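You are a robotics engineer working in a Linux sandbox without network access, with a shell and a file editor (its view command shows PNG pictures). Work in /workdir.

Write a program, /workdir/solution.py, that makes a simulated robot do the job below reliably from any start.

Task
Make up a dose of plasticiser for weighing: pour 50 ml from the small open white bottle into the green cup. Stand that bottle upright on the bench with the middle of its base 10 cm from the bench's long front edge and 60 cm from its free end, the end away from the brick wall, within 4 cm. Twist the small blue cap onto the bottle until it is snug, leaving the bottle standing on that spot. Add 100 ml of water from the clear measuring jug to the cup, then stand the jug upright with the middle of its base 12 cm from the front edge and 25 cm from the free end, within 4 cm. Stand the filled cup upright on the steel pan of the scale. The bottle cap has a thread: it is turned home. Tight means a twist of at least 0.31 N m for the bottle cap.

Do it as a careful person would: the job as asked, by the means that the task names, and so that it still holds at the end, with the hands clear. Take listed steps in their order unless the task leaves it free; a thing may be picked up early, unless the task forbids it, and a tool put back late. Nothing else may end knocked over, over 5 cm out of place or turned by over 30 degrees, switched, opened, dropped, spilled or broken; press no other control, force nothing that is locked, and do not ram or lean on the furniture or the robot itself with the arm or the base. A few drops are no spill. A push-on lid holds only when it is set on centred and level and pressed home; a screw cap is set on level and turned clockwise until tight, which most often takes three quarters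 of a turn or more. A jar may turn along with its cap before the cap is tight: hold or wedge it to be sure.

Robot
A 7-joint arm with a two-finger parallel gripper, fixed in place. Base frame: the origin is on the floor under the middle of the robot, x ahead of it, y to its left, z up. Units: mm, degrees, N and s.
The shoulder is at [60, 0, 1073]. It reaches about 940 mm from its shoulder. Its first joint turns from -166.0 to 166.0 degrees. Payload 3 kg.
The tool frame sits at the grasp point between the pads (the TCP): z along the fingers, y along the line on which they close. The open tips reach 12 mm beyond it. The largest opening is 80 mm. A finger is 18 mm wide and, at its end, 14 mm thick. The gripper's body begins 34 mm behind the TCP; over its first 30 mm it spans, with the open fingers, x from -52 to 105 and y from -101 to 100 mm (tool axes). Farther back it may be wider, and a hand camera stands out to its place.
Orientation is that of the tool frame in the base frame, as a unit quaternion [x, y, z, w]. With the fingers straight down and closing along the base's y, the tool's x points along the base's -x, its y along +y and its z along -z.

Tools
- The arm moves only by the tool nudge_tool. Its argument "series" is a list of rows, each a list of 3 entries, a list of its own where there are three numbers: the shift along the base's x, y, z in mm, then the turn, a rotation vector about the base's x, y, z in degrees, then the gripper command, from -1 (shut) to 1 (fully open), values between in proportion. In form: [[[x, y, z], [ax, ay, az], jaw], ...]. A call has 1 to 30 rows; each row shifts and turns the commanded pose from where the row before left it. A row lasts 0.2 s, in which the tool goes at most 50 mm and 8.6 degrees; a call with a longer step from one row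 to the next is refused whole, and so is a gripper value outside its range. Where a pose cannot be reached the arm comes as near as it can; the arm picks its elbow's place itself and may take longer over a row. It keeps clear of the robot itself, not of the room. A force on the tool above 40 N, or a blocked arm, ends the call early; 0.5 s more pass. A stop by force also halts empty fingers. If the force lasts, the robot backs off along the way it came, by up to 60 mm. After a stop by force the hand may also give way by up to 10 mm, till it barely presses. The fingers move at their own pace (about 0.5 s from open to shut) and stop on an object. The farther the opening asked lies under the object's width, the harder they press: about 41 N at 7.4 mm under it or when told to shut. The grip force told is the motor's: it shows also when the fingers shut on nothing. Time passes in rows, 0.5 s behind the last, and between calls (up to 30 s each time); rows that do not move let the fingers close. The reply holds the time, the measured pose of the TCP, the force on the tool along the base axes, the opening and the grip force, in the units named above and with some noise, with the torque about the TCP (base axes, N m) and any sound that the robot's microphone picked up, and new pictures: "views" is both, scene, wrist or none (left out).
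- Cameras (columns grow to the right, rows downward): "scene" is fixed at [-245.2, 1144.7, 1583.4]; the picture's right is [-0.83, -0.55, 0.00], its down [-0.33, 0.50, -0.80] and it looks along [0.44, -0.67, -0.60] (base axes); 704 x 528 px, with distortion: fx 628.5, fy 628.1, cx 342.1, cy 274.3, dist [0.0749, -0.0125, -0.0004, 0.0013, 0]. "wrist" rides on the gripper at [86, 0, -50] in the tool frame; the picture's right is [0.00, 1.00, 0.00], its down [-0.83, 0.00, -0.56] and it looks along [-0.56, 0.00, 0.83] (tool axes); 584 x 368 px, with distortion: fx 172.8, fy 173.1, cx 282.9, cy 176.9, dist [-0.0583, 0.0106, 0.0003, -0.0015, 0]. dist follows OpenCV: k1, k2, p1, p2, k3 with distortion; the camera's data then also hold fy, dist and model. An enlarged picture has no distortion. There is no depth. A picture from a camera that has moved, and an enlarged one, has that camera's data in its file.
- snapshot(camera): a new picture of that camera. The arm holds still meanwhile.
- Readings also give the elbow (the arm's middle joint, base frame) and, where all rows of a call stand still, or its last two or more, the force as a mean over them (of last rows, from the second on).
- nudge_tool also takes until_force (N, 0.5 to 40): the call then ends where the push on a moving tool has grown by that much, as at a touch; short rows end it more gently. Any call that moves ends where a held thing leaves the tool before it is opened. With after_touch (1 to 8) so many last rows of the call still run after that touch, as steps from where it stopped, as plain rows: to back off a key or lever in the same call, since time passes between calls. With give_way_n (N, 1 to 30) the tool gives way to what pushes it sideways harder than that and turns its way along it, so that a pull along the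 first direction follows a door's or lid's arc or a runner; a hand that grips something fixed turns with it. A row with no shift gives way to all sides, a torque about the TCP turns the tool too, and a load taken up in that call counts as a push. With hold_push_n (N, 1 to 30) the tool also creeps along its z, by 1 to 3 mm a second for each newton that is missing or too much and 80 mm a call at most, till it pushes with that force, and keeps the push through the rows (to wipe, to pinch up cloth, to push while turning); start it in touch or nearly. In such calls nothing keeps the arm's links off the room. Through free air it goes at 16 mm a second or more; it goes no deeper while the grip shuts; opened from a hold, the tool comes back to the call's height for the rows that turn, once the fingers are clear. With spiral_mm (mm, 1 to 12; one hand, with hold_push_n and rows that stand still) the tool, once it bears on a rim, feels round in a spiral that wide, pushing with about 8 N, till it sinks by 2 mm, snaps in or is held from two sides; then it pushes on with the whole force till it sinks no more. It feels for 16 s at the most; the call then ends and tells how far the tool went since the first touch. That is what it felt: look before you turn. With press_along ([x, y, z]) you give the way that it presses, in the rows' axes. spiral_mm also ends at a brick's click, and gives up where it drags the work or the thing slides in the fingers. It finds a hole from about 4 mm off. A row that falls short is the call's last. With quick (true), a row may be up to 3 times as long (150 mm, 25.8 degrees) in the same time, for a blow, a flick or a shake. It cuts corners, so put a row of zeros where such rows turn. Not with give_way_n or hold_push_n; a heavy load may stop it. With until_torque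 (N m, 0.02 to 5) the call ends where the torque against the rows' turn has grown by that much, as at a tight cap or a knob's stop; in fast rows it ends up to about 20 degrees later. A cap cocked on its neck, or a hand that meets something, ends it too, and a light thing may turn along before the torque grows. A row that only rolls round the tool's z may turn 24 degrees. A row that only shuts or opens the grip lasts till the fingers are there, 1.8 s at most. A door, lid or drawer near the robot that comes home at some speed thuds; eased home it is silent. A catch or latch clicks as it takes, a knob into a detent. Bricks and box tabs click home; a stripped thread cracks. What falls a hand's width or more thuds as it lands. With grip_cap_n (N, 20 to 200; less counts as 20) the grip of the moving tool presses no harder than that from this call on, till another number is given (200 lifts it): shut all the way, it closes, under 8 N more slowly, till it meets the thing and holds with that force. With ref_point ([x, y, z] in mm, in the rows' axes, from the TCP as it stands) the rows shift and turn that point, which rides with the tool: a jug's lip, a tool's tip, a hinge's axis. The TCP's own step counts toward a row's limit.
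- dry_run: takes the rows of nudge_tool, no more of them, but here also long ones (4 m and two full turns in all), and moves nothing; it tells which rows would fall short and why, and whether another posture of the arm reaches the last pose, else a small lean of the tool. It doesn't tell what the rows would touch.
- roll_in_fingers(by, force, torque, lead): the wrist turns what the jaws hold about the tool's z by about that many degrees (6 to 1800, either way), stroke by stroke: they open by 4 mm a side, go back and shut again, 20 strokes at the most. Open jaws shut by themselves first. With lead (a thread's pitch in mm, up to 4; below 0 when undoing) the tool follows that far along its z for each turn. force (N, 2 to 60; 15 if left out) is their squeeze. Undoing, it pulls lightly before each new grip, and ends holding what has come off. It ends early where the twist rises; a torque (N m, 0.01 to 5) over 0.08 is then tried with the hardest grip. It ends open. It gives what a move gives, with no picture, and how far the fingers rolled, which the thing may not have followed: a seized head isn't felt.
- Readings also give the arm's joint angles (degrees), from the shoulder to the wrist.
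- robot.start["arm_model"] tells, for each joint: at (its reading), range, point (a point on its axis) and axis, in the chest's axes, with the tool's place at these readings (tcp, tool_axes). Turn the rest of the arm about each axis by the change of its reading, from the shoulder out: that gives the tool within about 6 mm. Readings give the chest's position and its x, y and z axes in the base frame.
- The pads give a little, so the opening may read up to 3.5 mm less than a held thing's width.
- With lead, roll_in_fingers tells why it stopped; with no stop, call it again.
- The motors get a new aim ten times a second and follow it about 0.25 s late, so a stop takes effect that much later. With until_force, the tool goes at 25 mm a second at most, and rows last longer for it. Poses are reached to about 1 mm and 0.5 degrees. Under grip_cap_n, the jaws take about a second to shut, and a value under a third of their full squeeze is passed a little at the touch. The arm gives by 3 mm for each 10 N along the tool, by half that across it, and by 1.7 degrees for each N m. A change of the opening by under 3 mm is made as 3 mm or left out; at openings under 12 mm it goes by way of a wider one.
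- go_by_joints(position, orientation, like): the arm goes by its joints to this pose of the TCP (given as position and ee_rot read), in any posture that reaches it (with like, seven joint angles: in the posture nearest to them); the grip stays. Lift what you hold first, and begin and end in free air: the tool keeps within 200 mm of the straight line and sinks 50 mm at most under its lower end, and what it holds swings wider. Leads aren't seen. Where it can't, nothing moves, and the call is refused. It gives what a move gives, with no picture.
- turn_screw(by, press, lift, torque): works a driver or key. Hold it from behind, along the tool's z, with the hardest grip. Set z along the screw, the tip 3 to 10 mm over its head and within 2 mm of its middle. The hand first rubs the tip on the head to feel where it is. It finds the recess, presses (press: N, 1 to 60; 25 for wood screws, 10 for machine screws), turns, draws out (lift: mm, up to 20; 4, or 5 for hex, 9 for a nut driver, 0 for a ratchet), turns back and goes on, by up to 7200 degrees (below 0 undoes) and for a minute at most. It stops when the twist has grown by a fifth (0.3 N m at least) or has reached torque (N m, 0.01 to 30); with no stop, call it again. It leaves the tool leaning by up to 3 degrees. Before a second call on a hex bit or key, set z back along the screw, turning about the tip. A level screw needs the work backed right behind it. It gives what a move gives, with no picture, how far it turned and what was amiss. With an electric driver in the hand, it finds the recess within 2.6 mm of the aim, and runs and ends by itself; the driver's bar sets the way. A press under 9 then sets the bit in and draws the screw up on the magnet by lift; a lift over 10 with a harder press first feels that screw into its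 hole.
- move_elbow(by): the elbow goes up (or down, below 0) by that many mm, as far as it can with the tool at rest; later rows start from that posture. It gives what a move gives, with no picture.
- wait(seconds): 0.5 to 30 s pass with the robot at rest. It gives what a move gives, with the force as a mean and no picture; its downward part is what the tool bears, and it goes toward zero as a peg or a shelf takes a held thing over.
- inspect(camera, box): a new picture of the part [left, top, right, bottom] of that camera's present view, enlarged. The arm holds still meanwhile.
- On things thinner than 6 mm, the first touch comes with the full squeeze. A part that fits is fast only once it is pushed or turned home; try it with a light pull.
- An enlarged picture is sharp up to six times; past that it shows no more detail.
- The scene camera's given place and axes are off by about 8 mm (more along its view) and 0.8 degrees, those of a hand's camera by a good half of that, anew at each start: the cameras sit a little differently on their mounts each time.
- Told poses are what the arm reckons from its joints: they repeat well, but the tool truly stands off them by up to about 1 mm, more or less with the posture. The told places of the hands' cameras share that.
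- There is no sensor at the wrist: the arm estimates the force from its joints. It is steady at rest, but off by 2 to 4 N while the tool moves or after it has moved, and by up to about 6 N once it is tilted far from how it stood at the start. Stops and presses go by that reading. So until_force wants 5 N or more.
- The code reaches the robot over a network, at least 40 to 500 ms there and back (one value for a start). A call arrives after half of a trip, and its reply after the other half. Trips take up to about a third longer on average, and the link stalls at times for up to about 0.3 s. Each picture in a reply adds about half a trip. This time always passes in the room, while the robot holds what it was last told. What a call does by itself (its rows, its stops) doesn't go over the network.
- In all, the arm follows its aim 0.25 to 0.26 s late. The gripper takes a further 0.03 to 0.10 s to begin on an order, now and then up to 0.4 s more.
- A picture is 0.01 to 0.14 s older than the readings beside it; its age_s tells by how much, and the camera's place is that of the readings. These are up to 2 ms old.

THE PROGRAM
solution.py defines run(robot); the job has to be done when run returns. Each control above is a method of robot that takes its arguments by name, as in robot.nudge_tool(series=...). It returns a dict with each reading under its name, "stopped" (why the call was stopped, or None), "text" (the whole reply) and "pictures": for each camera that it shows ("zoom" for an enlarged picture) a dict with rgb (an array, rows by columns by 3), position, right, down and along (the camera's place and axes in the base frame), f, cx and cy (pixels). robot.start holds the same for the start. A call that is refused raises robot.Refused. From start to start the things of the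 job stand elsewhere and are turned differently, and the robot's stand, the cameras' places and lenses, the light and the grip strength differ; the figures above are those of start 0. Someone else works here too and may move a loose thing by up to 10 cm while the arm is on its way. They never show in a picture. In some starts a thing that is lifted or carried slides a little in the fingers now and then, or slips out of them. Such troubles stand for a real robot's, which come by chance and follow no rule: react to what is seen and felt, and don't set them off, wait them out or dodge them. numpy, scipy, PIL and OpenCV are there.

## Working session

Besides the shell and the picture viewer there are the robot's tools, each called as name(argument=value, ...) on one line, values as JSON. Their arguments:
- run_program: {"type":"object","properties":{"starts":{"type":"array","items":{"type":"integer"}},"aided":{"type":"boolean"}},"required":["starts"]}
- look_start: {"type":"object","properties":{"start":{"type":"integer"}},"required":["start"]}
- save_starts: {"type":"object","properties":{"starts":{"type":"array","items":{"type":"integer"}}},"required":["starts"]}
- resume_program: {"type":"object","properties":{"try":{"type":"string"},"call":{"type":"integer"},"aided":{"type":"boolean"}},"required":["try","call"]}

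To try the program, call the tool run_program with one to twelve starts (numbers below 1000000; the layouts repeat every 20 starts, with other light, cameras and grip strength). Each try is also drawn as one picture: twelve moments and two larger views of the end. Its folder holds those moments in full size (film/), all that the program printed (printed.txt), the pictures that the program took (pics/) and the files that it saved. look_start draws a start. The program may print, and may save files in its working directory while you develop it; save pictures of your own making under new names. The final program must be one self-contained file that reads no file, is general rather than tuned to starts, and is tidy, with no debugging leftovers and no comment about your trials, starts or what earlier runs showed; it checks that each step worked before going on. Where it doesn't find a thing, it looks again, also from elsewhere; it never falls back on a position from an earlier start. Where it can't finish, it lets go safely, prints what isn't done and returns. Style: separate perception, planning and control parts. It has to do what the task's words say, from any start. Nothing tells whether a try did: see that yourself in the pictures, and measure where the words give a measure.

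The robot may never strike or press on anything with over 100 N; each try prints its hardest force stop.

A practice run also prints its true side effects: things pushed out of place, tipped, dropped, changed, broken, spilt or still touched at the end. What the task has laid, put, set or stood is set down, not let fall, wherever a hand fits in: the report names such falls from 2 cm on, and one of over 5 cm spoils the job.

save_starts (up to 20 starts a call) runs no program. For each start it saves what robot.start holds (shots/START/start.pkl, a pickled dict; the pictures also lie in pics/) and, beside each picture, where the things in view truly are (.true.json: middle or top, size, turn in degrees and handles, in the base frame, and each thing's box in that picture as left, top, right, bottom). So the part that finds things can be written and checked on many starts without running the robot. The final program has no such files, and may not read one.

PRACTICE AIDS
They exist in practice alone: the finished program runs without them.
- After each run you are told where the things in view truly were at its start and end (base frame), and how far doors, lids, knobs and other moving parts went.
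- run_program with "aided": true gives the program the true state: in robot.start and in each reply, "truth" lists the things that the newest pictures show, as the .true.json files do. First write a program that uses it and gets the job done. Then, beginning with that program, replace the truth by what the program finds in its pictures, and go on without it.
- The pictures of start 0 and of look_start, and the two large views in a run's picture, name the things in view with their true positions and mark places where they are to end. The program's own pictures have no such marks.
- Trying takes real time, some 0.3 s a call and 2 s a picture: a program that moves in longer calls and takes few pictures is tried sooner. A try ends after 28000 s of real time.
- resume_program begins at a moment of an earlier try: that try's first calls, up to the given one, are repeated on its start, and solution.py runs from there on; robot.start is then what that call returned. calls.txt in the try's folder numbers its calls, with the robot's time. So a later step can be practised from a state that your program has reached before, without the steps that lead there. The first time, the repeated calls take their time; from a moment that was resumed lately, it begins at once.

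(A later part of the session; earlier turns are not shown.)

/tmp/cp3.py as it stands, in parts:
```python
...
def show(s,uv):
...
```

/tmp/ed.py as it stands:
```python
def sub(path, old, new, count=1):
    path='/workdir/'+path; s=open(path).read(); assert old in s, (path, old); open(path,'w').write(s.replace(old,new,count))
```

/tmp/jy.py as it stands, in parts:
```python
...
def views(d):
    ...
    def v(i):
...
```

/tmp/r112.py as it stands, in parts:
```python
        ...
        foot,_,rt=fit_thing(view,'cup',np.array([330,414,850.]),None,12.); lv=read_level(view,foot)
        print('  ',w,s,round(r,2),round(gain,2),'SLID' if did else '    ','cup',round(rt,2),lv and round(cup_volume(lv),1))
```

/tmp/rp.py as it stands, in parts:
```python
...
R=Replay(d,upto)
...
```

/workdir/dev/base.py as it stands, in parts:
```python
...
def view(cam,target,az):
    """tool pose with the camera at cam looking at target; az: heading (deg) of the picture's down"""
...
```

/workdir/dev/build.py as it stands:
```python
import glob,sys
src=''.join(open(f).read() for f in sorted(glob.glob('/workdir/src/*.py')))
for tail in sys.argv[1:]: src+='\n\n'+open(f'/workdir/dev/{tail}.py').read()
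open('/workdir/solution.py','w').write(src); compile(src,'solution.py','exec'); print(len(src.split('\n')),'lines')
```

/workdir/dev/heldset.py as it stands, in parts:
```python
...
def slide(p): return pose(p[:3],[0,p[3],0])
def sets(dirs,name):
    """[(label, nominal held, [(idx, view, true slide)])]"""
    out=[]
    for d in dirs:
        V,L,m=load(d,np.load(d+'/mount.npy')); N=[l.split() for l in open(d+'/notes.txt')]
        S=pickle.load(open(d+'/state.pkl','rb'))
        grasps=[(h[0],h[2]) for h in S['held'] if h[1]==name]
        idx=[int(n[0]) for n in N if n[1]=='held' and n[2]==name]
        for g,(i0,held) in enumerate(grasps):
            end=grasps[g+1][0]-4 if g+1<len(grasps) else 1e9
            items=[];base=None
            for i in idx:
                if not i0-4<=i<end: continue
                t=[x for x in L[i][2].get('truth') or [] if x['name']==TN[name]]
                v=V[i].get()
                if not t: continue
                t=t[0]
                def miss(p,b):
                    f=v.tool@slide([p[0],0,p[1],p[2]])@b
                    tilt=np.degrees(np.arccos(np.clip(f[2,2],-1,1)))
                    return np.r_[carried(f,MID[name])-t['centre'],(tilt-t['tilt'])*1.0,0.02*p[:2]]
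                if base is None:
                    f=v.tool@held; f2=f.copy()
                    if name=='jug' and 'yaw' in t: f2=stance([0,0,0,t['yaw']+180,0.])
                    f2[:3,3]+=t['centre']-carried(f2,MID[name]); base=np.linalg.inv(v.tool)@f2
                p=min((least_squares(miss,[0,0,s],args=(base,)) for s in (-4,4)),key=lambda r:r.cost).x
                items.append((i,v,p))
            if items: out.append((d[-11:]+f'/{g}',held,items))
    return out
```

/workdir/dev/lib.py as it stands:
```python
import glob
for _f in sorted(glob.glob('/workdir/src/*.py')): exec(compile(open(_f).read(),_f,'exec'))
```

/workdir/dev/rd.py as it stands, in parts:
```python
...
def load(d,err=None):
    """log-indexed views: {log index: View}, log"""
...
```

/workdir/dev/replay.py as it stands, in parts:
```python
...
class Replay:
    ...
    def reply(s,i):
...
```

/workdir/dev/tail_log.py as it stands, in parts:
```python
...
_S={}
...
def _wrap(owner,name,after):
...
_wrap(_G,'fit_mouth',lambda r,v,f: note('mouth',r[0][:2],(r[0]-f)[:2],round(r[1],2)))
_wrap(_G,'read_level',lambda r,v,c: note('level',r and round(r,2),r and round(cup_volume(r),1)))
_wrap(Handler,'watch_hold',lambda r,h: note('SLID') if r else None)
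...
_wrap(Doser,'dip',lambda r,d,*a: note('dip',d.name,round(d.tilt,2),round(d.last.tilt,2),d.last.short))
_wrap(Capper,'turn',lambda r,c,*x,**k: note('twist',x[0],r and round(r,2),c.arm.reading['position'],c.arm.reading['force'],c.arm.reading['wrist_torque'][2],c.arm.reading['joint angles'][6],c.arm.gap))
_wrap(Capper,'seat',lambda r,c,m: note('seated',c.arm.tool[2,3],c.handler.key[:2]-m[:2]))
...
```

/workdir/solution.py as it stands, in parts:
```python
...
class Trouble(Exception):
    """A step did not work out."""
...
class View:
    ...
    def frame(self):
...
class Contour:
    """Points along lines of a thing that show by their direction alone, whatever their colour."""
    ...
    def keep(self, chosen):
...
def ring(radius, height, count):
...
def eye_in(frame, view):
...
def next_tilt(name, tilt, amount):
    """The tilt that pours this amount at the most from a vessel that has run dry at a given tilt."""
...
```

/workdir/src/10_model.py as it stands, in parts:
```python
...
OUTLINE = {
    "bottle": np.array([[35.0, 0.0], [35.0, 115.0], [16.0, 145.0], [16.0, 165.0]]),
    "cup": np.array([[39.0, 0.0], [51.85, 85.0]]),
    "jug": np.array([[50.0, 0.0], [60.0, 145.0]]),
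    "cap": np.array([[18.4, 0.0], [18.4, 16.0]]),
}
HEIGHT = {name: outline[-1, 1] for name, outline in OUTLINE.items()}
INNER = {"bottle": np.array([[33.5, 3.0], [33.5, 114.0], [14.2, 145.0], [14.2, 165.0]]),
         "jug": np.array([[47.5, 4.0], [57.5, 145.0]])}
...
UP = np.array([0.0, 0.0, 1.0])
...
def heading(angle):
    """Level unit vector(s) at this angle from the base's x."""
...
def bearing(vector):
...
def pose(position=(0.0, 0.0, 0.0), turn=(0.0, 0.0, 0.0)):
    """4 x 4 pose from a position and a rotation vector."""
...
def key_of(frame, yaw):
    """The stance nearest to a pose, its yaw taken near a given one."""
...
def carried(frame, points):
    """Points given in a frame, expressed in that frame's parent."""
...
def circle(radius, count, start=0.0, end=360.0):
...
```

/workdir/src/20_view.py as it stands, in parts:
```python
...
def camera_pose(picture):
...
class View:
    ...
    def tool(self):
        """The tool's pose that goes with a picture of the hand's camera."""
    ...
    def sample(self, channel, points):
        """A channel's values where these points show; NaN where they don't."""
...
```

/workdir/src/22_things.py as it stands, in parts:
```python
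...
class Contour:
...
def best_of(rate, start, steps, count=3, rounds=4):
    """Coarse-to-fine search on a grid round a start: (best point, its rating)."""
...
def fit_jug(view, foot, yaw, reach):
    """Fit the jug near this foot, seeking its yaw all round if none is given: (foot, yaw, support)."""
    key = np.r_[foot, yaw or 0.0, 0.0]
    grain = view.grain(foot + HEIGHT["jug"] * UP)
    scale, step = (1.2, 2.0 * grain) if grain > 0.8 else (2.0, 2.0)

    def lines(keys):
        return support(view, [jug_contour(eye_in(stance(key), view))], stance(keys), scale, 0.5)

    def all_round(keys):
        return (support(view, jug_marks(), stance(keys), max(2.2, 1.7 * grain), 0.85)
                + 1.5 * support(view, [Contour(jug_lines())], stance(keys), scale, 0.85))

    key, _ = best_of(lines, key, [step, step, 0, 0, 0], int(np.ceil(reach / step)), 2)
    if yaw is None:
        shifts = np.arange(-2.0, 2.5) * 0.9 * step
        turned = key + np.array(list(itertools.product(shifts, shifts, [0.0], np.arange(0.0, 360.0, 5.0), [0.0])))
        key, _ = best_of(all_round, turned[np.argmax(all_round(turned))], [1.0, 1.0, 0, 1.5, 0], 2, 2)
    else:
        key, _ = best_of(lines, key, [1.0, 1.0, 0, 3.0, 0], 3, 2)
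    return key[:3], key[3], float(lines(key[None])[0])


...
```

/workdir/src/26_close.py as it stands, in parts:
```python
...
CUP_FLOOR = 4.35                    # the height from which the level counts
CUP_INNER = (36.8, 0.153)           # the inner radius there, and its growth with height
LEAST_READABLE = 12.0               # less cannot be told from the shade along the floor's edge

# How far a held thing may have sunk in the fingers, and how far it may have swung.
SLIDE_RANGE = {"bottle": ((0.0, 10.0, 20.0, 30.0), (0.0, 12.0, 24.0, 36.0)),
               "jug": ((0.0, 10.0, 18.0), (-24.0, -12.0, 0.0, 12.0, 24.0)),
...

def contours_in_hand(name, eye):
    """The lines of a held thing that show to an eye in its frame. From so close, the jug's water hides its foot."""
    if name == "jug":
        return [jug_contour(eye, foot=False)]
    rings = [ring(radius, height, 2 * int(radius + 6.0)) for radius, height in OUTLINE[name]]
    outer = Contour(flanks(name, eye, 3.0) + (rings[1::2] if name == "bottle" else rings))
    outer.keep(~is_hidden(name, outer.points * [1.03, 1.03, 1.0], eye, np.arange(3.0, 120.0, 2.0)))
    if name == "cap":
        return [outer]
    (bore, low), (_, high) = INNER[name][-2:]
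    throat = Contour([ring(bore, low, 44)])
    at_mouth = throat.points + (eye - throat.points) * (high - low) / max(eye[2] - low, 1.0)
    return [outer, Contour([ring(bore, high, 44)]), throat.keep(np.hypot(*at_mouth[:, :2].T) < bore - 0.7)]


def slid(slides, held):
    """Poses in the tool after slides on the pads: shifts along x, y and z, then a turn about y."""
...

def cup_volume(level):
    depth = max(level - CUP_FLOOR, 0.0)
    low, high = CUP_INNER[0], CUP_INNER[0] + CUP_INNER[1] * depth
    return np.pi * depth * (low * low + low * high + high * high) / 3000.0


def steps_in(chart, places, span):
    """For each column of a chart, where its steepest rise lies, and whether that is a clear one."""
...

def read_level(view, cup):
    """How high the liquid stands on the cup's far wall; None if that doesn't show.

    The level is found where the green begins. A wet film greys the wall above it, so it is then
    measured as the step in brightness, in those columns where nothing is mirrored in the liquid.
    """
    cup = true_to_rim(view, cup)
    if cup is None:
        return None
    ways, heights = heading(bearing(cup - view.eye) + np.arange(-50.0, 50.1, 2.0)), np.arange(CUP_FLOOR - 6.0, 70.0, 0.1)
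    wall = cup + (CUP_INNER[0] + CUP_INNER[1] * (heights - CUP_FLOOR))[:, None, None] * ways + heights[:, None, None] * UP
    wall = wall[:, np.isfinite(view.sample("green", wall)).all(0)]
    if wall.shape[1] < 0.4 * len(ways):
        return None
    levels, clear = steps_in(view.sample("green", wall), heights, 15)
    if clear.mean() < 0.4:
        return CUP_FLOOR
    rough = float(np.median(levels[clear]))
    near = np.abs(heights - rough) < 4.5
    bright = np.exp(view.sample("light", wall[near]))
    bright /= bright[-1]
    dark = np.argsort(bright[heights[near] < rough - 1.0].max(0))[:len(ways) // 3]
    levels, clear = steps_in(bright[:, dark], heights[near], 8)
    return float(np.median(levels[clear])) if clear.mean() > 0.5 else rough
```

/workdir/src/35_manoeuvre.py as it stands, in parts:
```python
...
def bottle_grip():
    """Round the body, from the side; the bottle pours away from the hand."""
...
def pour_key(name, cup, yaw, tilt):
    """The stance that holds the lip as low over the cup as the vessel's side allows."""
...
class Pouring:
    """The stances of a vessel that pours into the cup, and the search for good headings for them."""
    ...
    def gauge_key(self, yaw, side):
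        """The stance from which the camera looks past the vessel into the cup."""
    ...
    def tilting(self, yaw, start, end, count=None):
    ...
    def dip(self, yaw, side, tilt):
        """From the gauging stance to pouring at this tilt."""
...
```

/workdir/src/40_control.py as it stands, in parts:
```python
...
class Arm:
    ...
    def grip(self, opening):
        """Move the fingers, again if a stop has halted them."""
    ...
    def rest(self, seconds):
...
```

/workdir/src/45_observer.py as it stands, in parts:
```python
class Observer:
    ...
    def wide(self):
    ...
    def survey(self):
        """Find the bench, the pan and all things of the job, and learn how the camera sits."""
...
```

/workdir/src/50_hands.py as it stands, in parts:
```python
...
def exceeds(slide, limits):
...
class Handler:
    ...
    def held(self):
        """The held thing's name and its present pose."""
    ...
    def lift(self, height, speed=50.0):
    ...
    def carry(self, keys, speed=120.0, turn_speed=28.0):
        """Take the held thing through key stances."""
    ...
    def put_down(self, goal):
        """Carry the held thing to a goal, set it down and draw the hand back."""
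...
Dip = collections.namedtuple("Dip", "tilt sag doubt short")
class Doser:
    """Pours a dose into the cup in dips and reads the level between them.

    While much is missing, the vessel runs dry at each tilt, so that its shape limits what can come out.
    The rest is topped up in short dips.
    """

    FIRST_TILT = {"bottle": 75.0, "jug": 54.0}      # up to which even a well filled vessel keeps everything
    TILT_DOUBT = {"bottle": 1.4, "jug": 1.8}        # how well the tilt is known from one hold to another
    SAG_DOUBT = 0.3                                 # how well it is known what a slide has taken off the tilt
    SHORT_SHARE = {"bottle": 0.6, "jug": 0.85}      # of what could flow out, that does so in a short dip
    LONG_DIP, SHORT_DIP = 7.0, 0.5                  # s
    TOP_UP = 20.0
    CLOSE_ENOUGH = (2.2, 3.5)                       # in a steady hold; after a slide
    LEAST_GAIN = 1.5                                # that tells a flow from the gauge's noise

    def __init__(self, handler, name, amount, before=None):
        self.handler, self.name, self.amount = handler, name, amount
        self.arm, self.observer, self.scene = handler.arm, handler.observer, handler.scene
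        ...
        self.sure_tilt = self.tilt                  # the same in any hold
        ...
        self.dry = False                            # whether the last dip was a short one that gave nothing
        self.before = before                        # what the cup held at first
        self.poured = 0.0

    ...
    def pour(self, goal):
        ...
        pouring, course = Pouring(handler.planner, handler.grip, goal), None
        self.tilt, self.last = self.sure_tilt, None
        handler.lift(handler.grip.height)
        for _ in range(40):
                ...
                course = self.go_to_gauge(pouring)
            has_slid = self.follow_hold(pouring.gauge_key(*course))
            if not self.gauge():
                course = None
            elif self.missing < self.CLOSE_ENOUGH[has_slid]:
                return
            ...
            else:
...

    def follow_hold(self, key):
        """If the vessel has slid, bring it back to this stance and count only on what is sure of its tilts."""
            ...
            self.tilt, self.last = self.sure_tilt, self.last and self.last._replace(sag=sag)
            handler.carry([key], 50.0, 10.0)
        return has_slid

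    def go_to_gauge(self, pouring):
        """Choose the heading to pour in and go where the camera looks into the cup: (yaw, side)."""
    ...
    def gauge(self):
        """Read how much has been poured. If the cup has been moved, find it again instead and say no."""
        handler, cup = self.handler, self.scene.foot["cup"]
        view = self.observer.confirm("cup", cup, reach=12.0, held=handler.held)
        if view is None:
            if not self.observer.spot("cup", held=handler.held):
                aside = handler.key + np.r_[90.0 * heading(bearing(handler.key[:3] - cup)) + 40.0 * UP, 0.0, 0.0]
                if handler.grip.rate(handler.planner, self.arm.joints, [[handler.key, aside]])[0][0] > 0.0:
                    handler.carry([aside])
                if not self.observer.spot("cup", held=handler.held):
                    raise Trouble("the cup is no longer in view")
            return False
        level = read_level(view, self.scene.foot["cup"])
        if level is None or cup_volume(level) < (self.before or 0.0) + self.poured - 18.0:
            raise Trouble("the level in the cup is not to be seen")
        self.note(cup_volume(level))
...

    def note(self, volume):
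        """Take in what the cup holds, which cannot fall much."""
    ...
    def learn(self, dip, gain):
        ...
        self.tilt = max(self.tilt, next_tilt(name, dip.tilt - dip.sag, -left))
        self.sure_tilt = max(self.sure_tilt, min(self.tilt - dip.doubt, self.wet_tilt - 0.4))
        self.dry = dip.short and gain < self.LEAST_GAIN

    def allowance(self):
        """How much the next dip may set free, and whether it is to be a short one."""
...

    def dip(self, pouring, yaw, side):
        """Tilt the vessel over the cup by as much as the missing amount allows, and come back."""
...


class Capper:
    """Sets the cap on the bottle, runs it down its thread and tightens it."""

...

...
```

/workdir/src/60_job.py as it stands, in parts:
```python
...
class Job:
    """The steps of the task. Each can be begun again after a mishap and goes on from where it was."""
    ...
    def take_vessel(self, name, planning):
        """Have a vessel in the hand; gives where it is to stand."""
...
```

View /tmp/n.png

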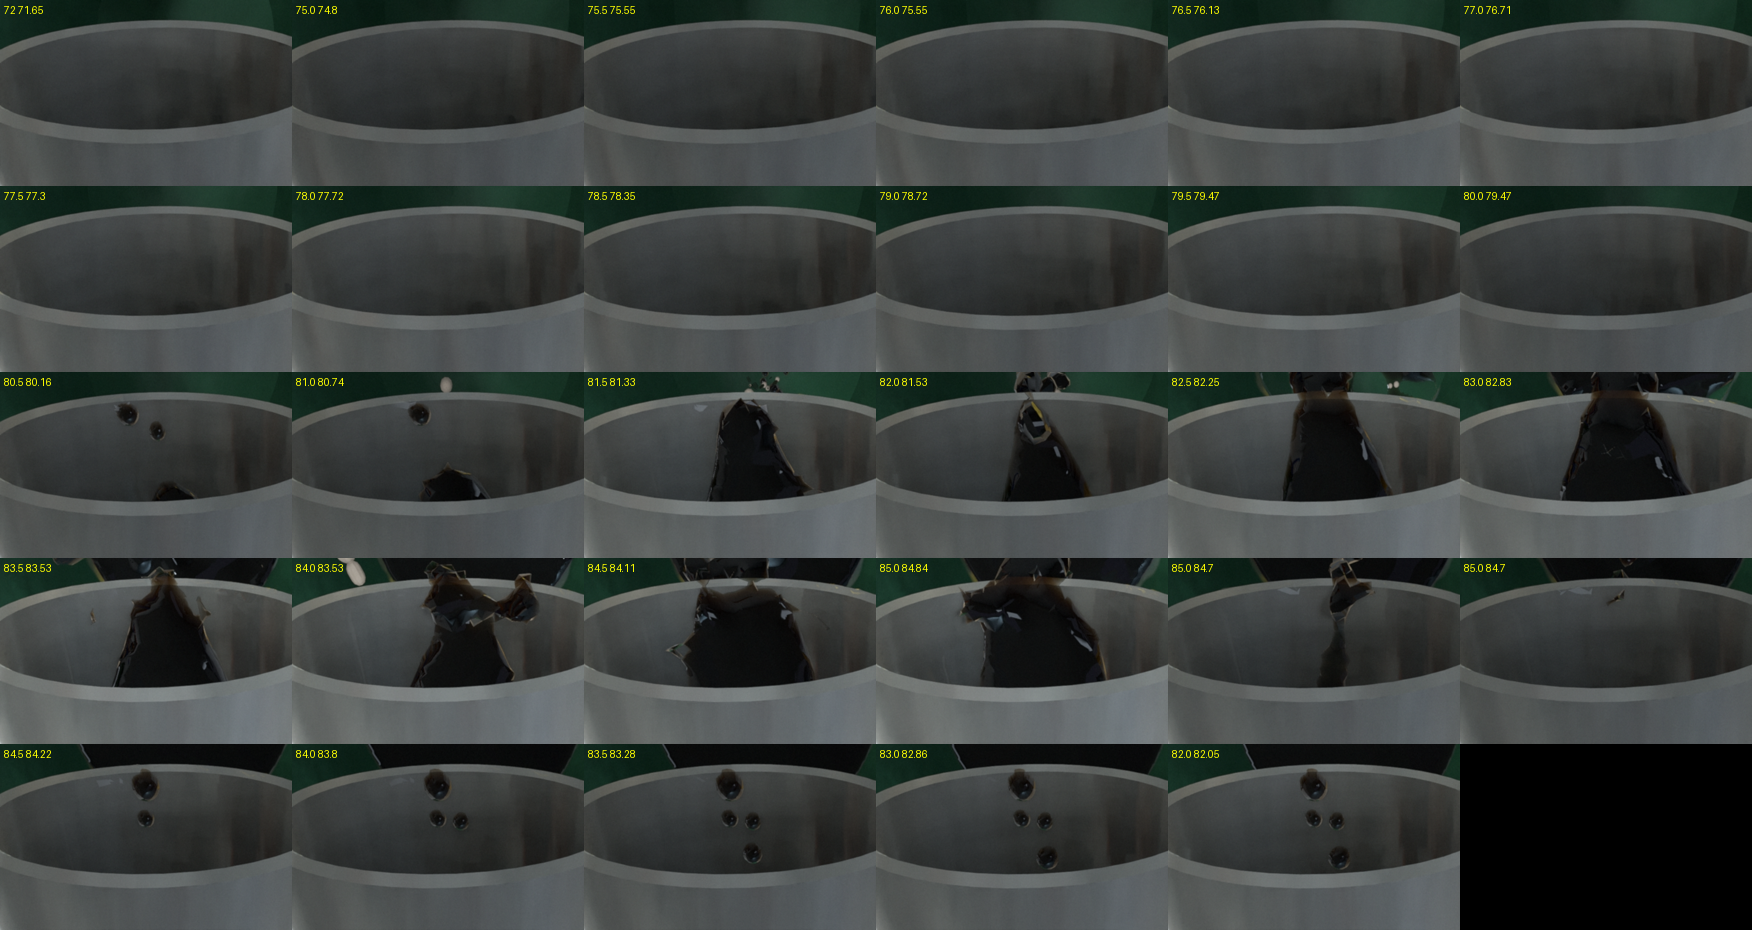

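```bash
cd /workdir && cp -r src src_bak9 && python3 - <<'E'
import sys; sys.path.insert(0,'/tmp')
from ed import sub
sub('src/22_things.py','''        key, _ = best_of(lines, key, [1.0, 1.0, 0, 3.0, 0], 3, 2)''','''        key, _ = best_of(lambda keys: lines(keys) - 0.005 * np.abs(keys[:, 3] - yaw), key, [1.0, 1.0, 0, 3.0, 0], 3, 2)''')
sub('src/22_things.py','''"""Fit the jug near this foot, seeking its yaw all round if none is given: (foot, yaw, support)."""''','''"""Fit the jug near this foot: (foot, yaw, support). A given yaw is left only for a clearly better one."""''')
sub('src/26_close.py','''def cup_volume(level):''','''def neck_shades(view, held):
    """The brightness of the neck's inner wall, where the liquid runs to the lip, with the bottle so in the tool."""
    wall = circle(INNER["bottle"][-1, 0], 30, -30.0, 30.0) + (HEIGHT["bottle"] - np.arange(1.0, 9.0, 0.5))[:, None, None] * UP
    return view.sample("light", carried(view.tool @ held, wall))


def wet_share(dry, present):
    """How much of the neck's wall the dark liquid has come to cover. A wall too dim to show that counts as wet."""
    return 1.0 - np.mean((dry > LEAST_SHADE) & (present > dry - 0.25))


def cup_volume(level):''')
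sub('src/26_close.py','''
# How far a held thing may have sunk''','''LEAST_SHADE = np.log(36.0)          # against which the plasticiser still shows

# How far a held thing may have sunk''')
E
cat > /tmp/nk.py <<'E'
import sys; sys.path.insert(0,'/tmp')
from jy import *
d='runs/046_start94'; R,v=views(d)
looks=slid([-0.4,1.5,-2.4,-0.3],bottle_grip().held)[0]
ref=neck_shades(v(51),looks); print(np.percentile(np.exp(ref),[0,10,50,90,100]))
w0=neck_shades(v(52),looks); print('wide',np.percentile(np.exp(w0),[0,10,50,90,100]), wet_share(w0,neck_shades(v(95),looks)))
for w in [l.split() for l in open(d+'/notes.txt') if ' neck ' in l]:
    s=neck_shades(v(int(w[0])),looks); print(w[3],round(wet_share(ref,s),2),np.percentile(s-ref,[1,10,50,90]))
import time; t=time.process_time(); r=R.reply(52); t=time.process_time(); vv=v(52); neck_shades(vv,looks); print(time.process_time()-t)
E
python3 /tmp/nk.py; python3 /tmp/rp.py runs/045_start111 226 src 2>&1 | tail -5
```

```text
[39.88 48.93 58.72 72.95 83.93]
wide [43.97 51.37 59.31 71.99 76.65] 0.8270833333333334
71.65 0.0 [0. 0. 0. 0.]
74.8 0.0 [-0.17 -0.12 -0.06 -0.  ]
75.55 0.0 [-0.13 -0.09 -0.04  0.03]
75.55 0.0 [-0.09 -0.05  0.01  0.07]
76.13 0.0 [-0.07 -0.03  0.03  0.09]
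76.71 0.0 [-0.06 -0.03  0.04  0.1 ]
77.3 0.0 [-0.06 -0.01  0.05  0.12]
77.72 0.0 [-0.05 -0.01  0.06  0.13]
78.35 0.0 [-0.1  -0.04  0.02  0.1 ]
78.72 0.0 [-0.12 -0.06  0.01  0.08]
79.47 0.0 [-0.07 -0.01  0.07  0.14]
79.47 0.0 [-0.15 -0.1  -0.02  0.05]
80.16 0.04 [-1.06 -0.08  0.02  0.08]
80.74 0.07 [-1.32 -0.1   0.02  0.09]
81.33 0.51 [-1.44 -1.13 -0.47  0.22]
81.53 0.41 [-1.31 -1.07 -0.02  0.12]
82.25 0.66 [-1.56 -1.28 -0.86  0.2 ]
82.83 0.8 [-1.59 -1.24 -0.89  0.18]
83.53 0.61 [-1.46 -1.17 -0.77  0.27]
83.53 0.58 [-1.41 -1.01 -0.59  0.25]
84.11 0.86 [-1.48 -1.3  -0.96  0.06]
84.84 0.86 [-1.62 -1.29 -0.87  0.1 ]
84.7 0.15 [-1.38 -0.51 -0.01  0.08]
84.7 0.01 [-0.22 -0.11 -0.02  0.05]
84.22 0.05 [-1.22 -0.09  0.01  0.08]
83.8 0.06 [-1.21 -0.13 -0.01  0.06]
83.28 0.08 [-1.21 -0.17 -0.02  0.05]
82.86 0.08 [-1.18 -0.12  0.02  0.1 ]
82.05 0.07 [-1.11 -0.06  0.07  0.15]
0.021511585999999916
  File "<string>", line 1577, in enlarged
  File "/workdir/dev/replay.py", line 18, in f
    print('refused at',s.i,n,k if n!='nudge_tool' else ''); raise s.Refused('replay')
                                                            ^^^^^^^^^^^^^^^^^^^^^^^^^
replay.Replay.Refused: replay
```

```bash
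cd /workdir && python3 - <<'E'
import sys; sys.path.insert(0,'/tmp')
from ed import sub
sub('src/26_close.py','''    """How much of the neck's wall the dark liquid has come to cover. A wall too dim to show that counts as wet."""
    return 1.0 - np.mean((dry > LEAST_SHADE) & (present > dry - 0.25))''','''    """How much of the neck's wall the dark liquid may cover: all that has changed or is too dim to tell."""
    return 1.0 - np.mean((dry > LEAST_SHADE) & (np.abs(present - dry) < 0.35))''')
sub('src/26_close.py','np.log(36.0) ','np.log(30.0) ')
E
cat > dev/tail_neck2.py <<'E'

def dev_run(robot):
    job = Job(robot); job.observer.survey()
    goal = job.take_vessel("bottle", pouring_plan)
    d = job.dosers["bottle"]; h = job.handler
    pouring = Pouring(h.planner, h.grip, goal); h.lift(h.grip.height)
    yaw, side = d.go_to_gauge(pouring); d.follow_hold(pouring.gauge_key(yaw, side)); d.gauge()
    neck = lambda: neck_shades(job.observer.wide(), slid(h.slide, h.looks)[0])
    now = lambda: key_of(h.held[1], yaw)[4]
    start = 77.0
    for mode in "BAACBACABC":
        way = pouring.dip(yaw, side, start - 4.0); h.carry(way[1:])
        dry = neck(); seen = []
        h.carry(pouring.tilting(yaw, h.key[4], start), turn_speed=4.0)
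        for _ in range(20):
            w = wet_share(dry, neck()); seen.append(f"{now():.2f}:{w:.2f}")
            if w > 0.2: break
            h.carry([pour_key("bottle", pouring.cup, yaw, h.key[4] + 0.6)], turn_speed=2.0)
        start = now() - 1.6
        if mode == "B": h.arm.rest(7.0)
        if mode == "C": h.carry([pour_key("bottle", pouring.cup, yaw, h.key[4] + 0.7)], turn_speed=2.0); h.arm.rest(0.5)
        end = now()
        h.carry(pouring.tilting(yaw, h.key[4], way[-1][4]) + way[::-1]); s = d.follow_hold(pouring.gauge_key(yaw, side)); before = d.poured; d.gauge()
        print(mode, 'slid' if s else '', np.exp(np.nanpercentile(dry, [10, 50])).round(), ' '.join(seen[-4:]), f"end {end:.2f} gain {d.poured - before:.1f} sum {d.poured:.1f}")
        if exceeds(h.slide, h.LOOSE["bottle"]): break
    h.put_down(goal)
E
python3 dev/build.py tail_neck2 tail_log
```

```text
2448 lines
```

run_program(starts=[101,105], aided=true)

```text
start 101: the program ran to its end; ended at 299 s after 216 calls; force stops 0; side effects: none; picture: runs/047_start101/film.png
truly, at the start (base frame, mm): plasticiser bottle middle [594.0, 405.0, 932.0], turned 170.0 degrees; mixing cup middle [307.0, 422.0, 893.0], turned -81.0 degrees; front of the bench top [750.0, 390.0, 850.0], turned 0.0 degrees; measuring jug middle [89.0, 440.0, 922.0], turned -15.0 degrees; bench scale pan top [190.0, 842.0, 955.0], turned 0.0 degrees
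truly, at the end (base frame, mm): plasticiser bottle middle [454.0, 356.0, 932.0], turned -160.0 degrees; mixing cup middle [307.0, 422.0, 893.0], turned -81.0 degrees; front of the bench top [750.0, 390.0, 850.0], turned 0.0 degrees; measuring jug middle [89.0, 440.0, 922.0], turned -15.0 degrees; bench scale pan top [190.0, 842.0, 955.0], turned 0.0 degrees; bottle cap middle [700.0, 392.0, 858.0], turned 0.0 degrees; mortar dropping middle [450.0, 582.0, 861.0], turned 100.0 degrees; half brick middle [570.0, 617.0, 878.0], turned 8.0 degrees; masonry sponge middle [320.0, 582.0, 873.0]; face brick middle [760.0, 627.0, 878.0], turned -4.0 degrees
truly, parts that move: bench scale tare button slides from 0 (shut) to 2 (open) mm: -0 at the start, -0 to -0 on the way, -0 at the end; mortar pump slides from 0 (shut) to 35 (open) mm: -0 at the start, -0 to -0 on the way, -0 at the end; power isolator turns from -90 (shut) to 0 (open) degrees: 0 at the start, 0 to 0 on the way, 0 at the end; belt direction switch turns from -40 (shut) to 40 (open) degrees: 40 at the start, 40 to 40 on the way, 40 at the end; stop button slides from 0 (shut) to 5 (open) mm: -0 at the start, -0 to -0 on the way, -0 at the end; start button slides from 0 (shut) to 5 (open) mm: -0 at the start, -0 to -0 on the way, -0 at the end
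B  [55. 71.] 79.92:0.00 80.47:0.00 81.48:0.11 82.14:0.41 end 82.14 gain 0.0 sum 0.0
A  [49. 69.] 80.47:0.03 81.44:0.05 82.00:0.35 end 82.00 gain 4.9 sum 4.9
A  [56. 69.] 80.61:0.00 81.16:0.03 81.75:0.10 82.06:0.37 end 82.06 gain 2.1 sum 7.0
C  [56. 75.] 80.36:0.00 80.94:0.07 81.61:0.04 82.50:0.46 end 83.09 gain 9.4 sum 16.4
B  [56. 72.] 81.47:0.00 82.44:0.16 82.44:0.01 83.45:0.53 end 83.45 gain 12.5 sum 28.9
A  [55. 69.] 81.94:0.00 82.52:0.00 83.50:0.13 83.81:0.28 end 83.81 gain -0.3 sum 28.6
C  [60. 76.] 81.94:0.00 82.97:0.02 83.64:0.03 84.20:0.46 end 84.62 gain 12.9 sum 41.5
A  [53. 69.] 82.55:0.00 83.21:0.00 84.23:0.00 84.23:0.26 end 84.23 gain -1.9 sum 39.6
B  [55. 71.] 83.42:0.00 84.00:0.18 84.56:0.03 84.98:0.43 end 84.98 gain 9.0 sum 48.5
C  [54. 70.] 84.92:0.16 85.50:0.01 85.93:0.14 86.51:0.22 end 87.18 gain 20.4 sum 68.9

start 105: the program ran to its end; ended at 299 s after 216 calls; force stops 0; side effects: none; picture: runs/047_start105/film.png
truly, at the start (base frame, mm): plasticiser bottle middle [547.0, 440.0, 932.0], turned 10.0 degrees; mixing cup middle [280.0, 426.0, 893.0], turned 0.0 degrees; front of the bench top [700.0, 440.0, 850.0], turned 0.0 degrees; measuring jug middle [144.0, 438.0, 922.0], turned -96.0 degrees; bench scale pan top [140.0, 866.0, 955.0], turned 0.0 degrees
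truly, at the end (base frame, mm): plasticiser bottle middle [405.0, 411.0, 932.0], turned 55.0 degrees; mixing cup middle [280.0, 426.0, 893.0], turned 0.0 degrees; measuring jug middle [144.0, 438.0, 922.0], turned -96.0 degrees; bench scale pan top [140.0, 866.0, 955.0], turned 0.0 degrees; bottle cap middle [650.0, 416.0, 858.0], turned 0.0 degrees; mortar dropping middle [400.0, 606.0, 861.0], turned 100.0 degrees; half brick middle [520.0, 641.0, 878.0], turned 8.0 degrees; masonry sponge middle [270.0, 606.0, 873.0]; face brick middle [710.0, 651.0, 878.0], turned -4.0 degrees; bench scale tare button middle [200.0, 702.0, 914.0], slid to -0.0 (shut 0.0, open 2.0)
truly, parts that move: bench scale tare button slides from 0 (shut) to 2 (open) mm: -0 at the start, -0 to -0 on the way, -0 at the end; spray bottle trigger turns from 0 (shut) to 20 (open) degrees: -0 at the start, -0 to -0 on the way, -0 at the end; mortar pump slides from 0 (shut) to 35 (open) mm: -0 at the start, -0 to -0 on the way, -0 at the end; power isolator turns from -90 (shut) to 0 (open) degrees: 0 at the start, 0 to 0 on the way, 0 at the end; belt direction switch turns from -40 (shut) to 40 (open) degrees: 40 at the start, 40 to 40 on the way, 40 at the end; start button slides from 0 (shut) to 5 (open) mm: -0 at the start, -0 to -0 on the way, -0 at the end; stop button slides from 0 (shut) to 5 (open) mm: -0 at the start, -0 to -0 on the way, -0 at the end
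B  [50. 65.] 79.19:0.00 80.13:0.00 80.46:0.13 81.06:0.28 end 81.06 gain 0.8 sum 0.8
A  [49. 67.] 79.63:0.03 80.59:0.02 81.03:0.11 81.62:0.27 end 81.62 gain 5.0 sum 5.8
A  [54. 69.] 79.68:0.01 80.56:0.00 81.06:0.39 end 81.06 gain -0.0 sum 5.7
C  [50. 65.] 80.02:0.00 80.33:0.00 81.16:0.00 81.61:0.39 end 82.21 gain 5.4 sum 11.1
B  [51. 66.] 79.63:0.00 80.25:0.00 81.19:0.00 81.64:0.30 end 81.64 gain 0.2 sum 11.2
A  [46. 59.] 80.72:0.01 81.04:0.01 81.54:0.07 81.98:0.25 end 81.98 gain 1.9 sum 13.1
C  [49. 63.] 80.13:0.01 80.35:0.00 81.40:0.00 82.01:0.23 end 82.34 gain 5.3 sum 18.4
A  [49. 64.] 80.63:0.00 81.07:0.03 82.01:0.00 82.44:0.43 end 82.44 gain 0.9 sum 19.3
B  [51. 66.] 81.06:0.00 81.67:0.02 82.11:0.01 82.93:0.37 end 82.93 gain 10.1 sum 29.4
C  [39. 56.] 81.44:0.01 82.19:0.01 82.82:0.02 83.15:0.25 end 84.19 gain 8.5 sum 37.9
```

```bash
cd /workdir && cat > /tmp/vis.py <<'E'
import sys; sys.path.insert(0,'/tmp')
from jy import *
import os
g=bottle_grip(); out=[]
for d in sorted(glob.glob('runs/03[3-9]_start*')+glob.glob('runs/04*_start*')):
    if not os.path.exists(d+'/mount.npy') or not os.path.exists(d+'/notes.txt'): continue
    L=[l for l in open(d+'/notes.txt') if 'held bottle' in l]
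    if not L: continue
    s=np.array(L[0].split('[')[1].split(']')[0].split(),float)
    try: R,v=views(d)
    except Exception as e: continue
    e=np.load(d+'/mount.npy'); st=R.start
    tool=pose(st['position']); tool[:3,:3]=Rotation.from_quat(st['ee_rot']).as_matrix()
    cam=np.linalg.inv(tool)@camera_pose(st['pictures']['wrist'])@pose(e[:3],e[3:])
    eye=(np.linalg.inv(slid(s,g.held)[0])@cam)[:3,3]
    out.append((d[-8:],eye.round(1)))
print(' '.join(f"{a}:{b[0]:.0f},{b[2]-165:.1f}" for a,b in out))
E
python3 /tmp/vis.py
python3 - <<'E'
t=open('/tmp/r112.py').read()
t=t.replace("print('  ',w,s,round(r,2),round(gain,2),'SLID' if did else '    ','cup',round(rt,2),lv and round(cup_volume(lv),1))","print('  ',z,'SLID' if did else '    ',lv and round(cup_volume(lv),1),shares(view,foot),end=';')")
t=t.replace("holds={","""def shares(view,cup):
    ways, offsets = heading(bearing(cup - view.eye) + np.arange(-75.0, 75.1, 2.5)), np.arange(-4.0, 4.0, 0.1)
    rim = cup + (OUTLINE["cup"][-1, 0] + offsets)[:, None, None] * ways + HEIGHT["cup"] * UP
    clear = steps_in(-view.sample("green", rim), offsets, 8)[1]
    ways, heights = heading(bearing(cup - view.eye) + np.arange(-50.0, 50.1, 2.0)), np.arange(CUP_FLOOR - 6.0, 70.0, 0.1)
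    wall = cup + (CUP_INNER[0] + CUP_INNER[1] * (heights - CUP_FLOOR))[:, None, None] * ways + heights[:, None, None] * UP
    return round(float(clear.mean()),2), round(float(np.isfinite(view.sample("green", wall)).all(0).mean()),2)
holds={""",1)
open('/tmp/r112b.py','w').write(t)
E
python3 /tmp/r112b.py
```

```text
_start75:-41,15.9 _start76:-30,6.4 _start77:-40,14.8 _start78:-36,8.0 _start79:-35,7.7 _start80:-33,9.3 _start76:-29,6.8 _start81:-34,-0.9 _start82:-34,7.5 _start83:-46,15.2 _start84:-39,0.2 _start85:-40,10.8 _start86:-32,5.1 start103:-42,14.8 _start87:-36,15.8 _start88:-34,7.5 _start89:-37,11.1 _start90:-38,13.0 _start91:-39,4.5 start104:-37,8.1 _start92:-37,12.5 _start93:-37,11.1 _start94:-41,10.6 _start95:-39,4.9 _start96:-36,12.3 _start97:-37,7.1 _start98:-36,10.3 start111:-33,7.9 start112:-29,5.3 _start94:-41,10.9 start101:-37,11.9 start105:-42,13.9
HOLD 59 [ 1.4  0.  -1.3 -0.2] 0.7
   65      0.0 (1.0, 1.0);   75      0.0 (1.0, 1.0);   86 SLID 0.0 (1.0, 0.78);   95      6.8 (1.0, 0.75);   104      0.0 (1.0, 0.75);   113      26.4 (1.0, 0.73);HOLD 145 [ 0.7  0.3 -1.7  0.2] 0.68
   152 SLID 24.9 (1.0, 1.0);   161      24.6 (1.0, 1.0);   169      25.7 (1.0, 1.0);   177      24.4 (1.0, 1.0);   185      31.8 (1.0, 1.0);   194 SLID 41.3 (1.0, 0.92);HOLD 217 [ 0.7  0.6 -1.  -0.3] 0.69
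   224 SLID 41.8 (1.0, 1.0);HOLD 252 [ 0.7  0.6 -1.4  0.2] 0.69
   257      42.3 (1.0, 1.0);   265      41.9 (1.0, 1.0);   272      42.4 (1.0, 1.0);   281 SLID 45.5 (1.0, 0.53);HOLD 304 [ 1.4  0.3 -1.3 -0.2] 0.72
   309      41.9 (1.0, 1.0);   317      41.6 (1.0, 1.0);   326 SLID None (1.0, 0.0);HOLD 355 [ 1.   0.6 -1.6  0. ] 0.67
   361 SLID 41.9 (1.0, 1.0);   369      41.2 (1.0, 1.0);   377 SLID 41.9 (1.0, 0.98);HOLD 400 [ 1.6  0.3 -1.4  0. ] 0.72
   406      42.1 (1.0, 1.0);   414 SLID 41.4 (1.0, 1.0);   422 SLID 43.7 (1.0, 0.69);   431 SLID None (0.84, 0.0);HOLD 462 [ 1.   0.3 -2.   0. ] 0.68
   468 SLID 42.2 (1.0, 1.0);   475      41.7 (1.0, 1.0);   483      41.8 (1.0, 1.0);   491 SLID 43.9 (1.0, 1.0);HOLD 514 [ 1.   0.3 -1.6 -0.5] 0.72
   519      43.4 (1.0, 1.0);   526      43.6 (1.0, 1.0);   534      43.0 (1.0, 1.0);   541      45.4 (1.0, 1.0);   548      44.8 (1.0, 1.0);   557 SLID None (1.0, 0.0);
```

```bash
cd /workdir && python3 - <<'E'
import sys,re; sys.path.insert(0,'/tmp')
from ed import sub
p='src/26_close.py'
t=open(p).read()
a=t.index('def neck_shades'); b=t.index('def cup_volume')
t=t[:a]+'''class NeckWatch:
    """Tells when the dark plasticiser comes into the held bottle's neck, from how the neck looked while dry."""

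    LEAST_SHADE = np.log(30.0)      # against which the plasticiser still shows

    def __init__(self, view, held):
        wall = np.vstack([circle(BORE, 30, -30.0, 30.0) + (HEIGHT["bottle"] - depth) * UP for depth in np.arange(1.0, 9.0, 0.5)])
        shades = view.sample("light", carried(view.tool @ held, wall))
        usable = shows_in_mouth(wall, eye_in(view.tool @ held, view)) & (shades > self.LEAST_SHADE)
        self.wall, self.dry = carried(held, wall[usable]), shades[usable]
        self.can_tell = usable.mean() > 0.55

    def is_dry(self, view):
        """Whether all but a few drops of the wall is as it was."""
        return np.mean(np.abs(view.sample("light", carried(view.tool, self.wall)) - self.dry) < 0.35) > 0.88


'''+t[b:]
t=re.sub(r'LEAST_SHADE = np.log\(30.0\) +# against which the plasticiser still shows\n\n# How far','BORE = INNER["bottle"][-1, 0]       # the inner radius of the bottle\'s neck\n\n# How far',t)
open(p,'w').write(t)
sub(p,'''def contours_in_hand(name, eye):''','''def shows_in_mouth(points, eye):
    """Whether an eye sees these points inside the bottle through its mouth, all in the bottle's frame."""
    at_mouth = points + (eye - points) * (HEIGHT["bottle"] - points[:, 2:]) / np.maximum(eye[2] - points[:, 2:], 1.0)
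    return np.hypot(*at_mouth[:, :2].T) < BORE - 0.7


def contours_in_hand(name, eye):''')
sub(p,'''    (bore, low), (_, high) = INNER[name][-2:]
    throat = Contour([ring(bore, low, 44)])
    at_mouth = throat.points + (eye - throat.points) * (high - low) / max(eye[2] - low, 1.0)
    return [outer, Contour([ring(bore, high, 44)]), throat.keep(np.hypot(*at_mouth[:, :2].T) < bore - 0.7)]
''','''    throat, lip = (Contour([ring(BORE, height, 44)]) for height in INNER[name][-2:, 1])
    return [outer, lip, throat.keep(shows_in_mouth(throat.points, eye))]
''')
sub(p,'''def read_level(view, cup):
    """How high the liquid stands on the cup's far wall; None if that doesn't show.
''','''def read_level(view, cup, least_shown):
    """How high the liquid stands on the cup's far wall; None if less than the given share of that wall shows.
''')
sub(p,'wall.shape[1] < 0.4 * len(ways)','wall.shape[1] < least_shown * len(ways)')

p='src/50_hands.py'
sub(p,'''    The rest is topped up in short dips.
    """
''','''    The rest is topped up in short dips. After a slide or a new grip, the bottle's brim is found again by eye.
    """
''')
sub(p,'''    SHORT_SHARE = {''','''    DRY_CREDIT = 0.15                               # what each dip that gives nothing takes off the doubt
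    SHORT_SHARE = {''')
sub(p,'''    CLOSE_ENOUGH = (2.2, 3.5)                       # in a steady hold; after a slide
''','''    CLOSE_ENOUGH = (2.2, 3.5)                       # in a steady hold; in a changed one
''')
sub(p,'''        self.before = before                        # what''','''        self.hold_changed = True                    # whether the vessel has slid or been gripped anew since
        self.before = before                        # what''')
sub(p,'''        self.tilt, self.last = self.sure_tilt, None
        handler.lift''','''        self.tilt, self.last, self.hold_changed = self.sure_tilt, None, True
        handler.lift''')
sub(p,'''            has_slid = self.follow_hold(pouring.gauge_key(*course))
''','''            self.follow_hold(pouring.gauge_key(*course))
''')
sub(p,'self.CLOSE_ENOUGH[has_slid]','self.CLOSE_ENOUGH[self.hold_changed]')
sub(p,'''            handler.carry([key], 50.0, 10.0)
        return has_slid
''','''            self.hold_changed = True
            handler.carry([key], 50.0, 10.0)
''')
sub(p,'''        """Read how much has been poured. If the cup has been moved, find it again instead and say no."""
        handler, cup = self.handler, self.scene.foot["cup"]
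''','''        """Read how much has been poured. If the cup has been moved, find it again instead and say no.

        A vessel that has slid may be in the way of the view; it is then gripped anew.
        """
        handler, cup = self.handler, self.scene.foot["cup"]
        mishap, least_shown = (Loose, 0.8) if handler.slide.any() else (Trouble, 0.4)
''')
sub(p,'raise Trouble("the cup is no longer in view")','raise mishap("the cup is no longer in view")')
sub(p,'raise Trouble("the level in the cup is not to be seen")','raise mishap("the level in the cup is not to be seen")')
sub(p,'read_level(view, self.scene.foot["cup"])','read_level(view, self.scene.foot["cup"], least_shown)')
sub(p,'''        self.sure_tilt = max(self.sure_tilt, min(self.tilt - dip.doubt, self.wet_tilt - 0.4))
''','''        self.sure_tilt = max(min(self.sure_tilt + self.DRY_CREDIT * (gain < self.LEAST_GAIN), self.tilt),
                             min(self.tilt - dip.doubt, self.wet_tilt - 0.4))
''')
t=open(p).read()
a=t.index('    def dip(self, pouring'); b=t.index('class Capper')
t=t[:a]+'''    def tilt_to(self, pouring, yaw, tilt):
        """Tilt the vessel on, slowly at the last and allowing for the arm's lag. Gives the tilt that it has reached."""
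        handler = self.handler
        if tilt - 0.8 > handler.key[4]:
            handler.carry(pouring.tilting(yaw, handler.key[4], tilt - 0.8), turn_speed=4.0)
        lag = handler.key[4] - key_of(handler.held[1], yaw)[4]
        handler.carry([pour_key(self.name, pouring.cup, yaw, tilt + lag)], turn_speed=2.0)
        return key_of(handler.held[1], yaw)[4]

    def seek_brim(self, pouring, yaw):
        """If the camera sees into the bottle's neck, tilt on in small steps until the liquid shows there."""
        handler = self.handler
        neck = NeckWatch(self.observer.wide(), slid(handler.slide, handler.looks)[0])
        if not (neck.can_tell and handler.hold_seen):
            return
        reached = self.tilt_to(pouring, yaw, self.sure_tilt - 1.0)
        while neck.is_dry(self.observer.wide()) and handler.key[4] < pouring.high - 2.0:
            reached = self.tilt_to(pouring, yaw, reached + 0.6)
        self.tilt, self.dry = reached - 0.4, False
        self.sure_tilt = min(self.sure_tilt, self.tilt)

    def dip(self, pouring, yaw, side):
        """Tilt the vessel over the cup by as much as the missing amount allows, and come back."""
        handler = self.handler
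        way = pouring.dip(yaw, side, max(self.tilt - 5.0, pouring.low))
        handler.carry(way[1:])
        if self.name == "bottle" and self.hold_changed and self.poured > LEAST_READABLE:
            self.seek_brim(pouring, yaw)
        amount, short = self.allowance()
        self.tilt_to(pouring, yaw, next_tilt(self.name, self.tilt, amount))
        self.arm.rest(self.SHORT_DIP if short else self.LONG_DIP)
        reached, unslid = key_of(handler.held[1], yaw)[4], key_of(self.arm.tool @ handler.taken, yaw)[4]
        self.last = Dip(reached, 0.0, self.TILT_DOUBT[self.name] + max(reached - unslid, 0.0), short)
        self.hold_changed = False
        handler.carry(pouring.tilting(yaw, handler.key[4], way[-1][4]) + way[::-1])


'''+t[b:]
open(p,'w').write(t)
sub('dev/tail_log.py',"lambda r,v,c: note('level'","lambda r,v,c,s: note('level'")
sub('dev/tail_log.py',"_wrap(Capper,'turn'","_wrap(Doser,'seek_brim',lambda r,d,*a: note('brim',round(d.tilt,2),round(d.sure_tilt,2)))\n_wrap(NeckWatch,'__init__',lambda r,n,*a: note('neck',n.can_tell,len(n.dry)/480))\n_wrap(NeckWatch,'is_dry',lambda r,n,v: note(' neck',round(key_of(_S['j'].handler.held[1],_S['j'].handler.key[3])[4],2),round(np.mean(np.abs(v.sample('light',carried(v.tool,n.wall))-n.dry)>.35),2)))\n_wrap(Capper,'turn'")
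E
python3 dev/build.py; sed -n '/^class Doser/,/^class Capper/p' src/50_hands.py | sed -n 20,75p; awk 'length>130' solution.py | wc -l;  awk 'length>125' solution.py | wc -l
```

```text
2411 lines
        self.arm, self.observer, self.scene = handler.arm, handler.observer, handler.scene
        self.tilt = self.FIRST_TILT[name]           # up to which the vessel keeps everything in its present hold
        self.sure_tilt = self.tilt                  # the same in any hold
        self.wet_tilt = np.inf                      # the tilt at which it last poured
        self.last = None                            # a dip that is yet to be gauged
        self.dry = False                            # whether the last dip was a short one that gave nothing
        self.hold_changed = True                    # whether the vessel has slid or been gripped anew since
        self.before = before                        # what the cup held at first
        self.poured = 0.0

    @property
    def missing(self):
        return self.amount - self.poured

    def pour(self, goal):
        """With the vessel in the hand, pour until the dose is in the cup."""
        handler = self.handler
        pouring, course = Pouring(handler.planner, handler.grip, goal), None
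        self.tilt, self.last, self.hold_changed = self.sure_tilt, None, True
        handler.lift(handler.grip.height)
        for _ in range(40):
            if course is None:
                course = self.go_to_gauge(pouring)
            self.follow_hold(pouring.gauge_key(*course))
            if not self.gauge():
                course = None
            elif self.missing < self.CLOSE_ENOUGH[self.hold_changed]:
                return
            elif self.tilt > pouring.high - 1.0:
                raise Trouble(f"the {self.name} has run empty after {self.poured:.0f} ml")
            else:
                handler.demand_firm_hold()
                self.dip(pouring, *course)
        raise Trouble(f"only {self.poured:.0f} ml have come out of the {self.name}")

    def follow_hold(self, key):
        """If the vessel has slid, bring it back to this stance and count only on what is sure of its tilts."""
        handler = self.handler
        has_slid = handler.watch_hold()
        if not handler.hold_seen:
            self.last = None
        if has_slid:
            sag = max(key[4] - key_of(handler.held[1], key[3])[4], 0.0) + self.SAG_DOUBT
            self.tilt, self.last = self.sure_tilt, self.last and self.last._replace(sag=sag)
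            self.hold_changed = True
            handler.carry([key], 50.0, 10.0)

    def go_to_gauge(self, pouring):
        """Choose the heading to pour in and go where the camera looks into the cup: (yaw, side)."""
        merit, _, yaw, side = pouring.headings(self.arm.joints[None], self.handler.key[None])
        if merit < 0.0:
            raise Trouble(f"there is no room to pour from the {self.name}")
        self.handler.carry(pouring.to_gauge(self.handler.key, yaw, side)[1:])
        return yaw, side

    def gauge(self):
0
1
```

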